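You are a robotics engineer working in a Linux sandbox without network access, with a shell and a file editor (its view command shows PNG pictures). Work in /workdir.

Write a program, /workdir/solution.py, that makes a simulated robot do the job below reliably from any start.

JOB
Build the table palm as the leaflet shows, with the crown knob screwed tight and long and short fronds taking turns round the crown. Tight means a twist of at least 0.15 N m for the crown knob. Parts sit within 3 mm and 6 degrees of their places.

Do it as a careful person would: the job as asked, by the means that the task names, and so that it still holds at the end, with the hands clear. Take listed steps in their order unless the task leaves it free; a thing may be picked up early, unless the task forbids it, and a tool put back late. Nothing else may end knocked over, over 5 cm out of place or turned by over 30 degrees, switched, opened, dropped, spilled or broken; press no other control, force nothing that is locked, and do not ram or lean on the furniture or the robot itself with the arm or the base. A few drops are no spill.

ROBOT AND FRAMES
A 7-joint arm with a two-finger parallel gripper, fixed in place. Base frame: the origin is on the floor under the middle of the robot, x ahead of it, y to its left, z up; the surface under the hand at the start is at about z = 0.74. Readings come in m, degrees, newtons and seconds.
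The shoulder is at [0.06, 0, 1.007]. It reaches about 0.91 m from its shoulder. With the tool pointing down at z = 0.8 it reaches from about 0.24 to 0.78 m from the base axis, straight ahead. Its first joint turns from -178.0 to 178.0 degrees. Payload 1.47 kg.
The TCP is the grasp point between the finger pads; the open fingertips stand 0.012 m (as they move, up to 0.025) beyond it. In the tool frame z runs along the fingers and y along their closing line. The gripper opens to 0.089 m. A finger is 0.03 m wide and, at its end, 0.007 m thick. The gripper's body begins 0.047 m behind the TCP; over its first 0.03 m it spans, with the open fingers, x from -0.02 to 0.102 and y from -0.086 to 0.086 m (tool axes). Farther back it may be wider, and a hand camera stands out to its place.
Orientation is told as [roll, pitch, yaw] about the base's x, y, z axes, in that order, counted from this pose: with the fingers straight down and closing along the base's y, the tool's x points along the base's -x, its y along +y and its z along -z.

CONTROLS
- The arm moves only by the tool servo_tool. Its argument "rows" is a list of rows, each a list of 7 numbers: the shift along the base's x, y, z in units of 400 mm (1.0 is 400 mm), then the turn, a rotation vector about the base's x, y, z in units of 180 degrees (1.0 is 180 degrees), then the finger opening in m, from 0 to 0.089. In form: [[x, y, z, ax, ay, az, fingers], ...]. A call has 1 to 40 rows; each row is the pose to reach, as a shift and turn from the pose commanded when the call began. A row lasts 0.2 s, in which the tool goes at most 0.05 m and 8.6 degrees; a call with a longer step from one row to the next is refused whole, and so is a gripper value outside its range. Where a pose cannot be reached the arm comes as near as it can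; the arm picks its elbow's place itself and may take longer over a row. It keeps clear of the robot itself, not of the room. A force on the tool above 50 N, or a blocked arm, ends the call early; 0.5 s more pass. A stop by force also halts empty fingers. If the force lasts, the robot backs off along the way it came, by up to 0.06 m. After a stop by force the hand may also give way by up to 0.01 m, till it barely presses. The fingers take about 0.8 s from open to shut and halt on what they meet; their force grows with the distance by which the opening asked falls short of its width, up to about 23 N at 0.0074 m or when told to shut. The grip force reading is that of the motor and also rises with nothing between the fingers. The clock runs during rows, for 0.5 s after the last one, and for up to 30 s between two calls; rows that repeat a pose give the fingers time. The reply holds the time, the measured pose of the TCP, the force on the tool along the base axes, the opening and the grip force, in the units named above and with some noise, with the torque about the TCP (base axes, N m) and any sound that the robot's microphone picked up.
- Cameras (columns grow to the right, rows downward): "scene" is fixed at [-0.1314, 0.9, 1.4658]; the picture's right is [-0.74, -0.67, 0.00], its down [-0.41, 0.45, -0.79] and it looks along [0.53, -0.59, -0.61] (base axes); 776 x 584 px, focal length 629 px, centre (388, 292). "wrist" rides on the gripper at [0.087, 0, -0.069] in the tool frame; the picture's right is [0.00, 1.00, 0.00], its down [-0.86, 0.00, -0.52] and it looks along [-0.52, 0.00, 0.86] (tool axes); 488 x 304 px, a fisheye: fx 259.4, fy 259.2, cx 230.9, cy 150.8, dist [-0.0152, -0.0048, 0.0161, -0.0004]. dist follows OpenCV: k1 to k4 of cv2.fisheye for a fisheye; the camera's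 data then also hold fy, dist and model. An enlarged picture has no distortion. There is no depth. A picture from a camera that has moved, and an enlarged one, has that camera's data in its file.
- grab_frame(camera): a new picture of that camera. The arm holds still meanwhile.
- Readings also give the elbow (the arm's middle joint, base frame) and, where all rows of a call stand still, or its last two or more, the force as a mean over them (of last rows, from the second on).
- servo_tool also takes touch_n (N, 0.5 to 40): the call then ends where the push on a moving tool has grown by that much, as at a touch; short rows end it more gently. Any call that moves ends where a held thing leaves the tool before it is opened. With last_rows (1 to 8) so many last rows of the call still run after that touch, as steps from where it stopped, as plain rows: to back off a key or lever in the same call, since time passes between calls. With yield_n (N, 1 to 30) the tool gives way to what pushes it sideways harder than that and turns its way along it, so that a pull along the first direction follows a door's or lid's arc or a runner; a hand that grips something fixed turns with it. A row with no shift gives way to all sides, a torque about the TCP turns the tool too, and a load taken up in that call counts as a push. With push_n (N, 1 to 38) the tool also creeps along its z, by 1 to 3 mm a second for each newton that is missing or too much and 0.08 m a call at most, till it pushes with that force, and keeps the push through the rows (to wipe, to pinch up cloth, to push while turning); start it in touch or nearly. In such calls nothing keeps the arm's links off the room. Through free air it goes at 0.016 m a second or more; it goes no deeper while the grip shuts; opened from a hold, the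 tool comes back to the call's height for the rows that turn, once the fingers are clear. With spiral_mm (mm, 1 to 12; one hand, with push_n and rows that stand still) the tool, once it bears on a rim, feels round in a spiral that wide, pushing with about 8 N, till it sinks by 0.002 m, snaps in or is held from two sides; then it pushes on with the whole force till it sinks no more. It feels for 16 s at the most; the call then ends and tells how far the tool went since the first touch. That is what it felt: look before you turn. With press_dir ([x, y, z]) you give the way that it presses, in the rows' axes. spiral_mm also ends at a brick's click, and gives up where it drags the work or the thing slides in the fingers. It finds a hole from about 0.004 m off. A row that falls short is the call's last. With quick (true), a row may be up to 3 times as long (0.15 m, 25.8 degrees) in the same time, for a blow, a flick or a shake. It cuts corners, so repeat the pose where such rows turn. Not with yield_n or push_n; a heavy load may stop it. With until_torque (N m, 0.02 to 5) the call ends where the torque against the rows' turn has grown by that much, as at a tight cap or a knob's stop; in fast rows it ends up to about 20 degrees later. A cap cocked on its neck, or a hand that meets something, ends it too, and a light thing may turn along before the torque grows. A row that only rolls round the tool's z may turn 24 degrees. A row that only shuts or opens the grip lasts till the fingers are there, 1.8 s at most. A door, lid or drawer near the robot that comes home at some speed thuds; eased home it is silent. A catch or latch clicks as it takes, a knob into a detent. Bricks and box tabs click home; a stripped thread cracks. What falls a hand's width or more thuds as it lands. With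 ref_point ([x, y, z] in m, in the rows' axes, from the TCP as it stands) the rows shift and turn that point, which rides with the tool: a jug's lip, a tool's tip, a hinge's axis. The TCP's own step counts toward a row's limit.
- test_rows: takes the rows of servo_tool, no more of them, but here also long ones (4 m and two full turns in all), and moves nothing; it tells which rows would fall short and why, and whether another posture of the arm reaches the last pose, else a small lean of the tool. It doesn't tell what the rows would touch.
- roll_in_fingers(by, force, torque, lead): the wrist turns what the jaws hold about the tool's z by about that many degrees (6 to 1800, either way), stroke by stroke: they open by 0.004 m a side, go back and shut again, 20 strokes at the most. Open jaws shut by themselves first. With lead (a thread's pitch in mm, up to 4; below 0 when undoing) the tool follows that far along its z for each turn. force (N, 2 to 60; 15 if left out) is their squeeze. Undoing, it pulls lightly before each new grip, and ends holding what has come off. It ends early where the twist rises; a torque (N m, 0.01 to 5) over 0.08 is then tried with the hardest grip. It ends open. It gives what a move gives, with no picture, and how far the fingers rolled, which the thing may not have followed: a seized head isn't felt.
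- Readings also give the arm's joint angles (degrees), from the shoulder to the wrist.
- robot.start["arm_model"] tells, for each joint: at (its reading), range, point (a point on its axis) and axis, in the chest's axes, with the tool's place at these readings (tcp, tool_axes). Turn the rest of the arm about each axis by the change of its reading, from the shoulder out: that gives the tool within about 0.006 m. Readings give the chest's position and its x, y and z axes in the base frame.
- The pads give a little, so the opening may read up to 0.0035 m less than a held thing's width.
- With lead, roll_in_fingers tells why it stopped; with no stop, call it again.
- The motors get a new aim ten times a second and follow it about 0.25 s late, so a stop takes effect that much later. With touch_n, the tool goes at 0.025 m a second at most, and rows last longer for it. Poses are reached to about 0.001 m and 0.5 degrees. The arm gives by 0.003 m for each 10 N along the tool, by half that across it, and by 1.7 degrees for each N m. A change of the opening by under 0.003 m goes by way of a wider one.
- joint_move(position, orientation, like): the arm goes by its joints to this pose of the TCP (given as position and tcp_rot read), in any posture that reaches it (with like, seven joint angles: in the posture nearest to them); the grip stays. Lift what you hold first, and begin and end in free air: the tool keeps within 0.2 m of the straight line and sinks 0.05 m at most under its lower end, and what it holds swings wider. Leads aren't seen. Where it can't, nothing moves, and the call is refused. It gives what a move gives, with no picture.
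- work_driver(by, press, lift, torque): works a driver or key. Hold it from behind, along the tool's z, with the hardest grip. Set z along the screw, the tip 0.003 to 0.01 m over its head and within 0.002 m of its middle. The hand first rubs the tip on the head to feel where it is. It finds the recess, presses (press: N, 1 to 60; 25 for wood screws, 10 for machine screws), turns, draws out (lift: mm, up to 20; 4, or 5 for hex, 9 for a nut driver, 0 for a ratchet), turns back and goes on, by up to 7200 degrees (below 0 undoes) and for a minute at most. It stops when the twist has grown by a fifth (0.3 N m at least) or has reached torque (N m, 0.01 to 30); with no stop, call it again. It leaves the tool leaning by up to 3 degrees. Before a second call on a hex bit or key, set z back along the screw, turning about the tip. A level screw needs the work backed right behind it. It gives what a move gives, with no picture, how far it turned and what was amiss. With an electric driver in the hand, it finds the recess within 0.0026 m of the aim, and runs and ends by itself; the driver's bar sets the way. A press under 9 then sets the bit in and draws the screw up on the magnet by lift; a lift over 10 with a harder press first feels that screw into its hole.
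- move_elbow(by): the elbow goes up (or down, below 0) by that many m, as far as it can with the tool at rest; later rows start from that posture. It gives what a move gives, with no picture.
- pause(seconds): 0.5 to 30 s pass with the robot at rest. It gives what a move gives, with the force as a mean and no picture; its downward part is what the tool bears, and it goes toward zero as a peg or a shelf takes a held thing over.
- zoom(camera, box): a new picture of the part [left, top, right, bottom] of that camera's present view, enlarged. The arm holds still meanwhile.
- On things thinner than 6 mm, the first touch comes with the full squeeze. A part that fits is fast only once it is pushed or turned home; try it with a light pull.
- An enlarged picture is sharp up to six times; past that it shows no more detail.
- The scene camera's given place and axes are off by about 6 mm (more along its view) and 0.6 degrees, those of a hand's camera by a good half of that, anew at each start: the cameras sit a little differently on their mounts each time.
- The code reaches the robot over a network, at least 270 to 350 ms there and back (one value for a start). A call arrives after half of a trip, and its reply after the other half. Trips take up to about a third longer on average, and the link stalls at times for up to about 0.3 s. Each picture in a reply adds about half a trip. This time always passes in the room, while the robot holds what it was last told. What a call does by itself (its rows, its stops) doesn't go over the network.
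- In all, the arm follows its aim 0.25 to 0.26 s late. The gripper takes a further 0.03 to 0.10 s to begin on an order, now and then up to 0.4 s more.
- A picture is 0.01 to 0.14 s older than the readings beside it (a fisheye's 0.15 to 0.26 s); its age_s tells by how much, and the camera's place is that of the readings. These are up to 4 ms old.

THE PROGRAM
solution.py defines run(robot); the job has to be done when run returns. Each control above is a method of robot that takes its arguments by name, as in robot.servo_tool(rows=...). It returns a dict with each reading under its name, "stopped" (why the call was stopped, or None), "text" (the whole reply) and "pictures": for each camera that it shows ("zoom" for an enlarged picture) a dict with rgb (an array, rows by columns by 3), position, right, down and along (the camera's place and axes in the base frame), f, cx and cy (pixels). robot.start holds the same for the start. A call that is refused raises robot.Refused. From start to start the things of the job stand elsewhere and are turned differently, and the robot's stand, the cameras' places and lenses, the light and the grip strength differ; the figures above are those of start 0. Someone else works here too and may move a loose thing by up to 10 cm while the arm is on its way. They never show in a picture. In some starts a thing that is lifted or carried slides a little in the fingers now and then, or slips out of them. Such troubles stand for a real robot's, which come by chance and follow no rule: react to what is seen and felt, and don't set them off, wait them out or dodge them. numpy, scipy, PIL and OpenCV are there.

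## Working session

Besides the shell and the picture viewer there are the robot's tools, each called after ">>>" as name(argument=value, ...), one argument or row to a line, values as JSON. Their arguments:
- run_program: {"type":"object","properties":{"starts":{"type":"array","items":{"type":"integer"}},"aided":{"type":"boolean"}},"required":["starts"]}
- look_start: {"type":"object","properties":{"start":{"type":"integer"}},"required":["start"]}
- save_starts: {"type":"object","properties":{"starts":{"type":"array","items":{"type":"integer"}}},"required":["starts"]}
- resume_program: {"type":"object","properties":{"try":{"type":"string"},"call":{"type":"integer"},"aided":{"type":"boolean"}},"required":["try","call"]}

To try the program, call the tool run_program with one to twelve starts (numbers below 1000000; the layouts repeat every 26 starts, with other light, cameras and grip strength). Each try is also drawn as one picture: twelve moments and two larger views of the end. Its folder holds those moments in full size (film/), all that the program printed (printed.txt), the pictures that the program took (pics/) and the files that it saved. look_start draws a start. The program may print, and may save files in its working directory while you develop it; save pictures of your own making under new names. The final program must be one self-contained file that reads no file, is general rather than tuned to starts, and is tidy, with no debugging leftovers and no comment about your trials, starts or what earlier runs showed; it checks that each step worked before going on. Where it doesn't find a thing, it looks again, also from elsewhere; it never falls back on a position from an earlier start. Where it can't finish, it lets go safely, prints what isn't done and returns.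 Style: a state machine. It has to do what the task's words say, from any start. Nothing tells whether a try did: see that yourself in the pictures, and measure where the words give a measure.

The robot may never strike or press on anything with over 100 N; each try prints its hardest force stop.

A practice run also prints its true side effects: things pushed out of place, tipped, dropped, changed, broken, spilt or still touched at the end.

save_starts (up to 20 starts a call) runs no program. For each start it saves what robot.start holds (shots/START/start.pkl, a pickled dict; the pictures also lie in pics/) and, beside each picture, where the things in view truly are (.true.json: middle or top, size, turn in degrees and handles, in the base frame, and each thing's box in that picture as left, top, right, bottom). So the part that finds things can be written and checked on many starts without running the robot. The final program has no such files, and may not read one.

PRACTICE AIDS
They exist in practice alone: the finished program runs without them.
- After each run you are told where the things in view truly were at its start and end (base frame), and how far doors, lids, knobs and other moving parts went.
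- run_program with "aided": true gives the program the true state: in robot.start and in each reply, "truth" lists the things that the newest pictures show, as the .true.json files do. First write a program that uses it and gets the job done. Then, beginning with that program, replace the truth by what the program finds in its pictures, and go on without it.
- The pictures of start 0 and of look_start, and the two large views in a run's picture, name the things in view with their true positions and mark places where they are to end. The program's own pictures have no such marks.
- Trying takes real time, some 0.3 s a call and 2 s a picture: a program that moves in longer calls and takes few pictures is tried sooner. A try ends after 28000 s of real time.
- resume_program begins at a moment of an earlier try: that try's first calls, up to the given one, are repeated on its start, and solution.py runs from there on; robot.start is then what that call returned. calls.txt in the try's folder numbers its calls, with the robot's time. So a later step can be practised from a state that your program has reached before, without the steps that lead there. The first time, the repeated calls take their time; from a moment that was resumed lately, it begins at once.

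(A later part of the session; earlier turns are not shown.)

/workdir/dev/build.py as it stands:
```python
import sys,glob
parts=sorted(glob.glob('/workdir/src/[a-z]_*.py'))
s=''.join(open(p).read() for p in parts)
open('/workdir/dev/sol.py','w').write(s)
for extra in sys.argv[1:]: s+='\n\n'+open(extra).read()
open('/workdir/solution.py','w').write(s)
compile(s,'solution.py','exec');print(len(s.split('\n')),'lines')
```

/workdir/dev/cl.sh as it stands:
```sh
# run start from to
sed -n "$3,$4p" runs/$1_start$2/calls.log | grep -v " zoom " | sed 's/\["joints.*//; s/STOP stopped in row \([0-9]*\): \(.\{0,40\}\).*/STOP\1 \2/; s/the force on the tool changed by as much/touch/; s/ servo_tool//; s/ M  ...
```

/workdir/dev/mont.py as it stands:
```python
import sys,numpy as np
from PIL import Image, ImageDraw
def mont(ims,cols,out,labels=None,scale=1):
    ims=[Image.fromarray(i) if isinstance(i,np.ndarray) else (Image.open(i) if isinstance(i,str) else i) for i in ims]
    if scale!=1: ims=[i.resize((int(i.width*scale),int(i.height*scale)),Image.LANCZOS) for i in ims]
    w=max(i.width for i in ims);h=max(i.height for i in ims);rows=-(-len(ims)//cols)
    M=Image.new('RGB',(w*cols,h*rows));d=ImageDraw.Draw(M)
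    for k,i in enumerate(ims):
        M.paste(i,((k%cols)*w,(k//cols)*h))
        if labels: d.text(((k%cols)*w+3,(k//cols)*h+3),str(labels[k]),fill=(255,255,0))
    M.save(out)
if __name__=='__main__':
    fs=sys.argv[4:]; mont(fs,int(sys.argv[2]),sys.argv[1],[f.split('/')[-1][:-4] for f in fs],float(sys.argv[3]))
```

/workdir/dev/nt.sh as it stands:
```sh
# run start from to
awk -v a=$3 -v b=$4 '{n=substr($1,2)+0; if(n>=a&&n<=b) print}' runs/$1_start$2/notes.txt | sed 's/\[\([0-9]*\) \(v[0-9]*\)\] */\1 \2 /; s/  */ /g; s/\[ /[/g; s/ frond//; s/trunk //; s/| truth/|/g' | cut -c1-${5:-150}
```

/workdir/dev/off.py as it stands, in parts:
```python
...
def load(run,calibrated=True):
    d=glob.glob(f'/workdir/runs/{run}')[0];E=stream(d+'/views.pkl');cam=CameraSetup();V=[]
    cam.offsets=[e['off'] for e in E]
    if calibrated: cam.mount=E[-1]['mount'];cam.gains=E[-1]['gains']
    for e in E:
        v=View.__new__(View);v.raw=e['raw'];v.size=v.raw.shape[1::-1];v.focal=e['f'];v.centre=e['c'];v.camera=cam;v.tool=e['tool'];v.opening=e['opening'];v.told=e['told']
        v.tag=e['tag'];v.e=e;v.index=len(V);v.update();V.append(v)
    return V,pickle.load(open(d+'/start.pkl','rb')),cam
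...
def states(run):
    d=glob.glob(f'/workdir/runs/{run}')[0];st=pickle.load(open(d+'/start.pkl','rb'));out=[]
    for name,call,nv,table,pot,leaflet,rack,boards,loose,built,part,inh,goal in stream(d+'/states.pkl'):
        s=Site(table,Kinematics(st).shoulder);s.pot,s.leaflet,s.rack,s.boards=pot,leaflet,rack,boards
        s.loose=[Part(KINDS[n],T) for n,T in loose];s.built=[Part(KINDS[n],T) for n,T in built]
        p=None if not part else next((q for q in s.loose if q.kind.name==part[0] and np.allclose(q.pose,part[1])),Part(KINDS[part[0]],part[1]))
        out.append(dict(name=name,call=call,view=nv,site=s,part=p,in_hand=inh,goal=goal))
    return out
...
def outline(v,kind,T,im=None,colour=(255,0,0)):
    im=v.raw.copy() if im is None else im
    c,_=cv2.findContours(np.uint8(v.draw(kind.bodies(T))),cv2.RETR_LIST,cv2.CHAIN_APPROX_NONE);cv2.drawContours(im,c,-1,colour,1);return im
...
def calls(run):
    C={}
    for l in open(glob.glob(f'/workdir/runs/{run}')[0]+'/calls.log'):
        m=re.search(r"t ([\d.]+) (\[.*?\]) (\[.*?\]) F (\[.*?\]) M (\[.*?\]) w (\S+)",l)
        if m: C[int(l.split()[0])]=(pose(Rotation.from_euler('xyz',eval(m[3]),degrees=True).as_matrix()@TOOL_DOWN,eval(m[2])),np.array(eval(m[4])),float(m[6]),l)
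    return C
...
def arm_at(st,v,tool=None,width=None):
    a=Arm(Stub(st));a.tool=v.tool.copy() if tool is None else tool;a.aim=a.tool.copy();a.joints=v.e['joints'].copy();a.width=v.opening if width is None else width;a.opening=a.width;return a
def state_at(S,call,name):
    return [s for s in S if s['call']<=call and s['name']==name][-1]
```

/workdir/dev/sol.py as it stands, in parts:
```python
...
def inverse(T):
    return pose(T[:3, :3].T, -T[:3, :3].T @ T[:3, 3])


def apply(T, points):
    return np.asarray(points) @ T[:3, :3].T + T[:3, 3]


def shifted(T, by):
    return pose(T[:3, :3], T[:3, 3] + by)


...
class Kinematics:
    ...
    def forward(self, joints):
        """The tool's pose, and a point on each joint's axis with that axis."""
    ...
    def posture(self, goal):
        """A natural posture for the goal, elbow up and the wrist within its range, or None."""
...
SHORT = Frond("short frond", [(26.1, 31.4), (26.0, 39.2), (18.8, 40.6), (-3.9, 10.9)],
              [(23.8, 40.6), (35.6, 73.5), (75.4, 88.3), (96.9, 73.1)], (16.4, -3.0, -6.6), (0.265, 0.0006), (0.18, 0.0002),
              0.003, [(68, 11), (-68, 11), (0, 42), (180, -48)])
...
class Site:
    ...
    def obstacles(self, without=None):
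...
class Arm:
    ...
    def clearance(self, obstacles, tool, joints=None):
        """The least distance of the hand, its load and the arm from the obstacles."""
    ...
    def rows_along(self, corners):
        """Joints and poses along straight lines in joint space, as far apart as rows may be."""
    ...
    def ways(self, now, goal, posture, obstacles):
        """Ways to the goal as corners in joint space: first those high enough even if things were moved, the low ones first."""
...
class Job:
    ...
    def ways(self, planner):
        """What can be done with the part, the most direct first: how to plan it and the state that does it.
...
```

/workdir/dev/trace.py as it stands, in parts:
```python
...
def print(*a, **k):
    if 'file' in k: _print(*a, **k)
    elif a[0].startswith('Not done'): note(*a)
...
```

```bash
cd /workdir; grep ' map ' runs/020_start108/notes.txt | head -2 | cut -c1-400; grep -n 'short' runs/020_start108/notes.txt | head -30 | grep -v '>> \(choose\|lift\|check\|plant\)' | cut -c1-100; bash dev/nt.sh 020 110 640 840 170 | grep -v '>> \(choose\|lift\)' | head -60
```

```text
[58 v19]    map [('cocori', 0.97), ('crowcr', 1.0), ('crowkn', 0.9), ('longfr', 0.93), ('longfr', 0.93), ('longfr', 0.93), ('longfr', 0.93), ('shorfr', 0.9), ('shorfr', 0.92), ('shorfr', 0.93), ('shorfr', 0.94), ('trunfo', 0.99), ('trunse', 0.97), ('trunse', 0.97), ('trunse', 0.98), ('trunse', 0.99)] cpu 78
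[103 v33]    map [('cocori', 0.96), ('crowcr', 1.0), ('crowkn', 0.93), ('longfr', 0.9), ('longfr', 0.92), ('longfr', 0.93), ('longfr', 0.94), ('shorfr', 0.91), ('shorfr', 0.93), ('shorfr', 0.94), ('trunfo', 0.98), ('trunse', 0.96), ('trunse', 0.98), ('trunse', 0.98), ('trunse', 0.99)] cpu 77
208:[543 v112] >> inspect short frond t 1112.5
210:[549 v114] >> pick short frond t 1126.5
225:[582 v119] >> inspect short frond t 1189.5
227:[588 v121] >> pick short frond t 1200.8
242:[621 v126] >> inspect short frond t 1257.4
244:[627 v128] >> inspect_holder short frond t 1270.8
246:[633 v130] >> pick short frond t 1281.9
251:[642 v131] >> park short frond t 1299.4
255:[654 v132] >> inspect short frond t 1320.6
257:[660 v134] >> pick short frond t 1330.6
272:[693 v139] !! choose Lost no short frond is in sight and in reach
273:[693 v139] >> recover short frond t 1386.7
274:[693 v139] >> survey short frond t 1386.7
276:[731 v150] >> map_table short frond t 1433.8
278:[731 v150] >> measure_crown short frond t 1433.8
282:[740 v153] >> inspect short frond t 1456.6
641 v129 crownfit (array([-0.8, 0.1, 0. ]), np.float64(0.2), ' | d[-0.9 0.8 -0.1] yaw-113 tilt0', 'my yaw', np.float64(-67.9))
644 v130 inhand prior | d[0.4 1.5 -0. ] yaw112 tilt1 KEPT [0. 0. 0.] [0. 0. 0.] | d[0.4 1.5 -0. ] yaw112 tilt1
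648 v130 press 3 part at [475.2 269.3 951. ] off [-0.2 -0.2 8.1] F [0. 1.8 0.5]
649 v130 press 10 part at [475.3 269.3 951. ] off [0.2 0. 7.1] F [-0.8 0.2 1.1]
652 v130 >> check_frond short t 1364.8
658 v132 crownfit (array([-0.7, -0. , 0. ]), np.float64(0.4), ' | d[0.3 0.6 -0.1] yaw-113 tilt0', 'my yaw', np.float64(-67.8))
658 v132 planted q0.97 [-0.9 0. 0.3] [0.4 0.6 0.1] | d[1.6 -1. 1.9] yaw112 tilt3
658 v132 >> inspect short t 1372.9
664 v134 refit q0.95 moved 0.9 [298.2 304.9 749.2] yaw-33 tilt66.6 | d[0.3 -0.8 -0.6] yaw-33 tilt67
664 v134 >> inspect short t 1386.2
670 v136 refit q0.94 moved 1.9 [693. 265.7 749. ] yaw-116 tilt66.2 | d[-0.9 -0.7 -1.4] yaw-116 tilt67
670 v136 >> inspect short t 1403.6
676 v138 refit q0.94 moved 0.4 [693.1 265.5 748.7] yaw-116 tilt66.3 | d[-0.8 -0.9 -1.9] yaw-116 tilt67
676 v138 >> pick short t 1415.3
676 v138 plan set_down cost 27.3 tilt 30/30 tip [14. -2. 24.] x [-0.6 0. -0.8] goal [360.7 464.5 758. ] yaw22 tilt66.3
679 v139 refit q0.92 moved 0.2 [693.1 265.6 748.8] yaw-116 tilt66.3 | d[-0.7 -1. -1.4] yaw-116 tilt67
684 v139 width 0.0137
687 v139 >> set_down short t 1438.8
687 v139 !! set_down Trouble there is no way to where the short is to go
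687 v139 >> recover short t 1438.8
687 v139 >> set_down short t 1438.8
691 v139 press 2 part at [693.6 265.7 748.5] off [0.5 0.1 10.7] F [0.1 0. 0.1]
694 v139 >> inspect short t 1452.9
700 v141 refit q0.91 moved 1.0 [694.2 265. 748.7] yaw-114 tilt68.9 | d[-0.4 -0.9 0. ] yaw-114 tilt70
700 v141 >> inspect short t 1465.6
706 v143 refit q0.95 moved 0.3 [298.2 305.2 749.2] yaw-33 tilt66.5 | d[0.2 -0.5 -0.6] yaw-33 tilt67
706 v143 >> inspect_holder short t 1489.0
712 v145 holder [-0.1 -0.3 0. ]
712 v145 >> pick short t 1506.5
712 v145 plan park cost 18.3 tilt 39/58 tip [11. -4. 19.] x [-0.4 0.6 -0.6] goal [340.8 -136.3 765.9] yaw-178 tilt0.0
715 v146 refit q0.95 moved 0.4 [298. 305.3 749.6] yaw-33 tilt66.4 | d[0.1 -0.5 -0.5] yaw-33 tilt67
718 v146 width 0.0147
721 v146 >> park short t 1525.6
724 v147 inhand prior | d[-2.3 -9. -1. ] yaw162 tilt15 KEPT [0. 0. 0.] [0. 0. 0.] | d[-2.3 -9. -1. ] yaw162 tilt15
728 v147 press 3 part at [341.1 -137.5 782. ] off [0.3 -1.2 23.2] F [0. 0. 1.3]
735 v147 press 3 part at [340.2 -135.8 781.8] off [-0.6 -0.1 23. ] F [-0.2 -1. 0.8]
741 v147 press 3 part at [342.5 -135. 781.7] off [0.7 0.9 22.8] F [1. -0.4 1.5]
748 v147 press 3 part at [341.9 -136.6 782. ] off [0.3 -0.3 23.2] F [-0.4 0.2 -0.8]
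755 v147 press 3 part at [339.8 -137.3 781.8] off [0.3 -0.3 22.9] F [-0.9 -0.7 2.4]
762 v147 press 3 part at [340.4 -134.5 781.9] off [-0.4 0.3 23. ] F [-1.5 0.9 0.7]
769 v147 press 3 part at [338.9 -136.5 781.9] off [0.2 -0.2 23. ] F [0.1 -1.3 0.9]
776 v147 press 3 part at [341.6 -135.7 781.9] off [0.5 0.1 23. ] F [0.1 0.1 2.1]
783 v147 press 3 part at [343. -138.8 781.9] off [0.3 -0.7 23. ] F [-0.3 0.5 1.3]
789 v147 press 3 part at [338.1 -135.4 781.8] off [-0.5 -0.7 22.9] F [-0.2 0. 0.2]
794 v147 press 3 part at [341.4 -139.2 782.1] off [0.2 -0.1 23.2] F [-0.9 -0.6 0.9]
799 v147 press 3 part at [342.8 -136.4 781.9] off [-0.6 -0.5 23. ] F [0.1 -0.9 2.2]
806 v147 press 3 part at [341.8 -134.1 782. ] off [-0. -0.4 23.1] F [0.2 0.2 1.2]
811 v147 press 3 part at [338.7 -137.8 781.7] off [0.1 0.4 22.8] F [-0.2 0. 1.5]
816 v147 press 3 part at [338.9 -134.3 781.8] off [-0. -0.3 23.1] F [-0.5 -0.6 1.1]
821 v147 press 3 part at [340.3 -136.9 781.7] off [-0.1 -0.6 22.9] F [0.4 0.1 2. ]
826 v147 press 3 part at [343.6 -135.3 782.2] off [-0.5 0.1 23.3] F [0.3 -0.4 1.5]
831 v147 press 3 part at [340.2 -140.1 780.3] off [0.3 -0.8 21.4] F [-0.1 0.2 -0.1]
833 v147 !! park Lost the short does not go in
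833 v147 >> recover short t 1691.0
833 v147 >> set_down short t 1691.0
833 v147 !! set_down Trouble there is no way to where the short is to go
833 v147 >> recover short t 1691.0
833 v147 !! recover Trouble there is no place for the short
833 v147 >> recover short t 1691.0
833 v147 !! recover Trouble there is no place for the short
```

```bash
cd /workdir; python dev/build.py >/dev/null; cat > dev/w1.py <<'E'
import sys;sys.path.insert(0,'/workdir/dev')
from off import *
def joints_at(run,call):
    return None
def case(run,call,name):
    S=states(run);V,st,cam=load(run);C=calls(run);e=state_at(S,call,name);site=e['site']
    c=max(k for k in C if k<=call);arm=arm_at(st,V[e['view']-1],C[c][0],C[c][2]);arm.joints=arm.joints_model.posture(arm.tool);arm.load=apply(e['in_hand'],e['part'].kind.cloud)
    return e,site,arm,V
if __name__=='__main__':
  for run,call,name,h in (('020_start110',687,'set_down',.04),('020_start110',833,'set_down',.04),('020_start113',1150,'plant',.075)):
    e,site,arm,V=case(run,call,name);ob=site.obstacles();print(run,call,arm.tool[:3,3],arm.joints.round(),site.pot[:3,3],len(site.built),arm.clearance(ob,arm.aim,arm.joints))
    g=shifted(e['goal'],h*Z)@inverse(e['in_hand']);p=arm.joints_model.posture(g);print(' goal',g[:3,3],p,p is not None and arm.clearance(ob,g,p))
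    if p is None: continue
    R=[]
    for corners in arm.ways(arm.joints,g,p,ob):
        path=arm.rows_along(corners);c=[(arm.clearance(ob,T),arm.clearance(ob,T,j)) for j,T in path];k=np.argmin([x[1] for x in c])
        R.append((c[k][1],f"{[round(float(arm.joints_model.forward(j)[0][2,3]),2) for j in corners[2:5]]} {k}/{len(path)} {np.round(c[k],3)} {path[k][1][:3,3].round(2)}"))
    for r in sorted(R)[::-1][:4]: print('  ',r[1])
e,site,arm,V=case('020_start110',724,'park')
mont([outline(V[146],SHORT,V[146].tool@e['in_hand'],(255*(V[146].raw/255)**.7).astype(np.uint8)),outline(V[145],SHORT,e['part'].pose)],4,'/workdir/pics/m.png')
E
export OMP_NUM_THREADS=1; python dev/w1.py; bash dev/nt.sh 020 113 1125 1175 150 | grep -v '>> \(choose\|lift\)';  bash dev/cl.sh 020 113 1144 1151 150
```

```text
020_start110 687 [0.6731 0.2507 0.8279] [10. 57.  5. 56. 24. 78. -7.] [0.4823 0.2506 0.7779] 14 0.02790908478999919
 goal [0.6734 0.2508 0.8146] [10.2628 58.4161  5.4063 55.8329 23.4982 77.3107 -7.6251] 0.022841143581853837
   [0.85, 0.85, 0.85] 3/4 [0.03  0.023] [0.67 0.25 0.81]
   [0.83, 0.82, 0.82] 2/3 [0.03  0.023] [0.67 0.25 0.81]
   [0.83, 0.82, 0.81] 1/2 [0.03  0.023] [0.67 0.25 0.81]
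   [0.94, 0.94, 0.94] 4/8 [0.022 0.022] [0.67 0.25 0.94]
020_start110 833 [ 0.3216 -0.1559  0.8419] [-60.  10.  -2. 140.  44.  79. -19.] [0.4823 0.2506 0.7779] 14 0.027833103283667452
 goal [0.3081 0.2716 0.8106] [ 30.0882   6.5385  -1.3849 142.2852  49.5641  54.5773 -95.2092] -0.006231989367370981
   [1.2, 1.2, 1.2] 40/41 [ 0.017 -0.006] [0.31 0.27 0.81]
   [1.2, 1.2, 1.2] 40/41 [ 0.017 -0.006] [0.31 0.27 0.81]
   [1.13, 1.13, 1.13] 36/37 [ 0.017 -0.006] [0.31 0.27 0.81]
   [1.13, 1.13, 1.13] 36/37 [ 0.017 -0.006] [0.31 0.27 0.81]
020_start113 1150 [0.6005 0.1182 1.1032] [ 12.  31.   0.  51.   1. 109.   9.] [0.6652 0.1819 0.7782] 15 0.03
 goal [0.6462 0.1814 1.0699] None False
1126 v208 >> inspect short t 2135.3
1134 v210 refit q0.93 moved 1.3 [415.8 403. 763.3] yaw-0 tilt42.6 | d[1. -0.2 -0.4] yaw0 tilt42
1134 v210 >> pick short t 2151.3
1134 v210 plan plant cost 26.3 tilt 33/10 tip [9. 0. 16.] x [-1. 0. -0.2] goal [644.9 181.1 950.2] yaw-178 tilt0.0
1139 v211 refit q0.94 moved 0.1 [415.8 403. 763.3] yaw-0 tilt42.7 | d[1. -0.2 -0.3] yaw0 tilt42
1144 v211 width 0.008
1147 v211 >> plant short t 2176.6
1150 v212 crownfit None
1150 v212 knobfit [-0.8 1. 0. ] 0.86 0.77 
1150 v212 pot [0.1 -0.4 0. ]
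1150 v212 !! plant Trouble there is no way to where the short is to go
1150 v212 >> recover short t 2185.6
1150 v212 >> set_down short t 2185.6
1156 v212 press 2 part at [415.9 405.9 764.3] off [-0. 2.7 12.1] F [-0.7 0.5 0.1]
1159 v212 >> inspect short t 2204.7
1167 v214 refit q0.93 moved 1.7 [415.5 404.5 763.3] yaw1 tilt42.7 | d[0.7 0.3 -0.4] yaw1 tilt42
1167 v214 >> pick short t 2220.5
1167 v214 plan plant cost 31.4 tilt 33/10 tip [9. 0. 16.] x [1. 0. 0.2] goal [644.9 181.1 950.2] yaw-178 tilt0.0
1170 v215 refit q0.94 moved 0.3 [415.3 404.5 763. ] yaw1 tilt42.7 | d[0.6 0.3 -0.6] yaw1 tilt42
1175 v215 width 0.0081
1144 pick {2} t 2172.5 [0.445,0.4085,0.7973] [0.6,32.1,0.8] F [0.24,-0.05,0.09] w 0.008 21.4  
1145 lift {1} t 2173.8 [0.4438,0.4073,0.7992] [0.5,32.2,0.8] F [-0.4,-0.1,0.8] w 0.008 20.8  
1146 lift {5} t 2175.6 [0.4441,0.4059,0.8209] [0.3,32.4,0.6] F [0.8,0.5,0.3] w 0.008 21.2  
1147 lift {1} t 2176.6 [0.4435,0.4063,0.8446] [0.2,32.5,0.5] F [0.5,-0.3,-0.2] w 0.008 21.2  
1148 plant {34} t 2184.6 [0.6005,0.1183,1.1033] [0.4,-10.3,-177.1] F [0.0,0.3,0.5] w 0.008 20.7  
1149 plant {1} t 2185.6 [0.6005,0.1182,1.1032] [0.4,-10.3,-177.1] F [-0.09,0.16,-0.27] w 0.008 21.6  
1151 set_down {34} t 2194.1 [0.4461,0.4001,0.8378] [0.5,32.1,0.6] F [-0.2,0.1,0.6] w 0.008 20.9  
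```

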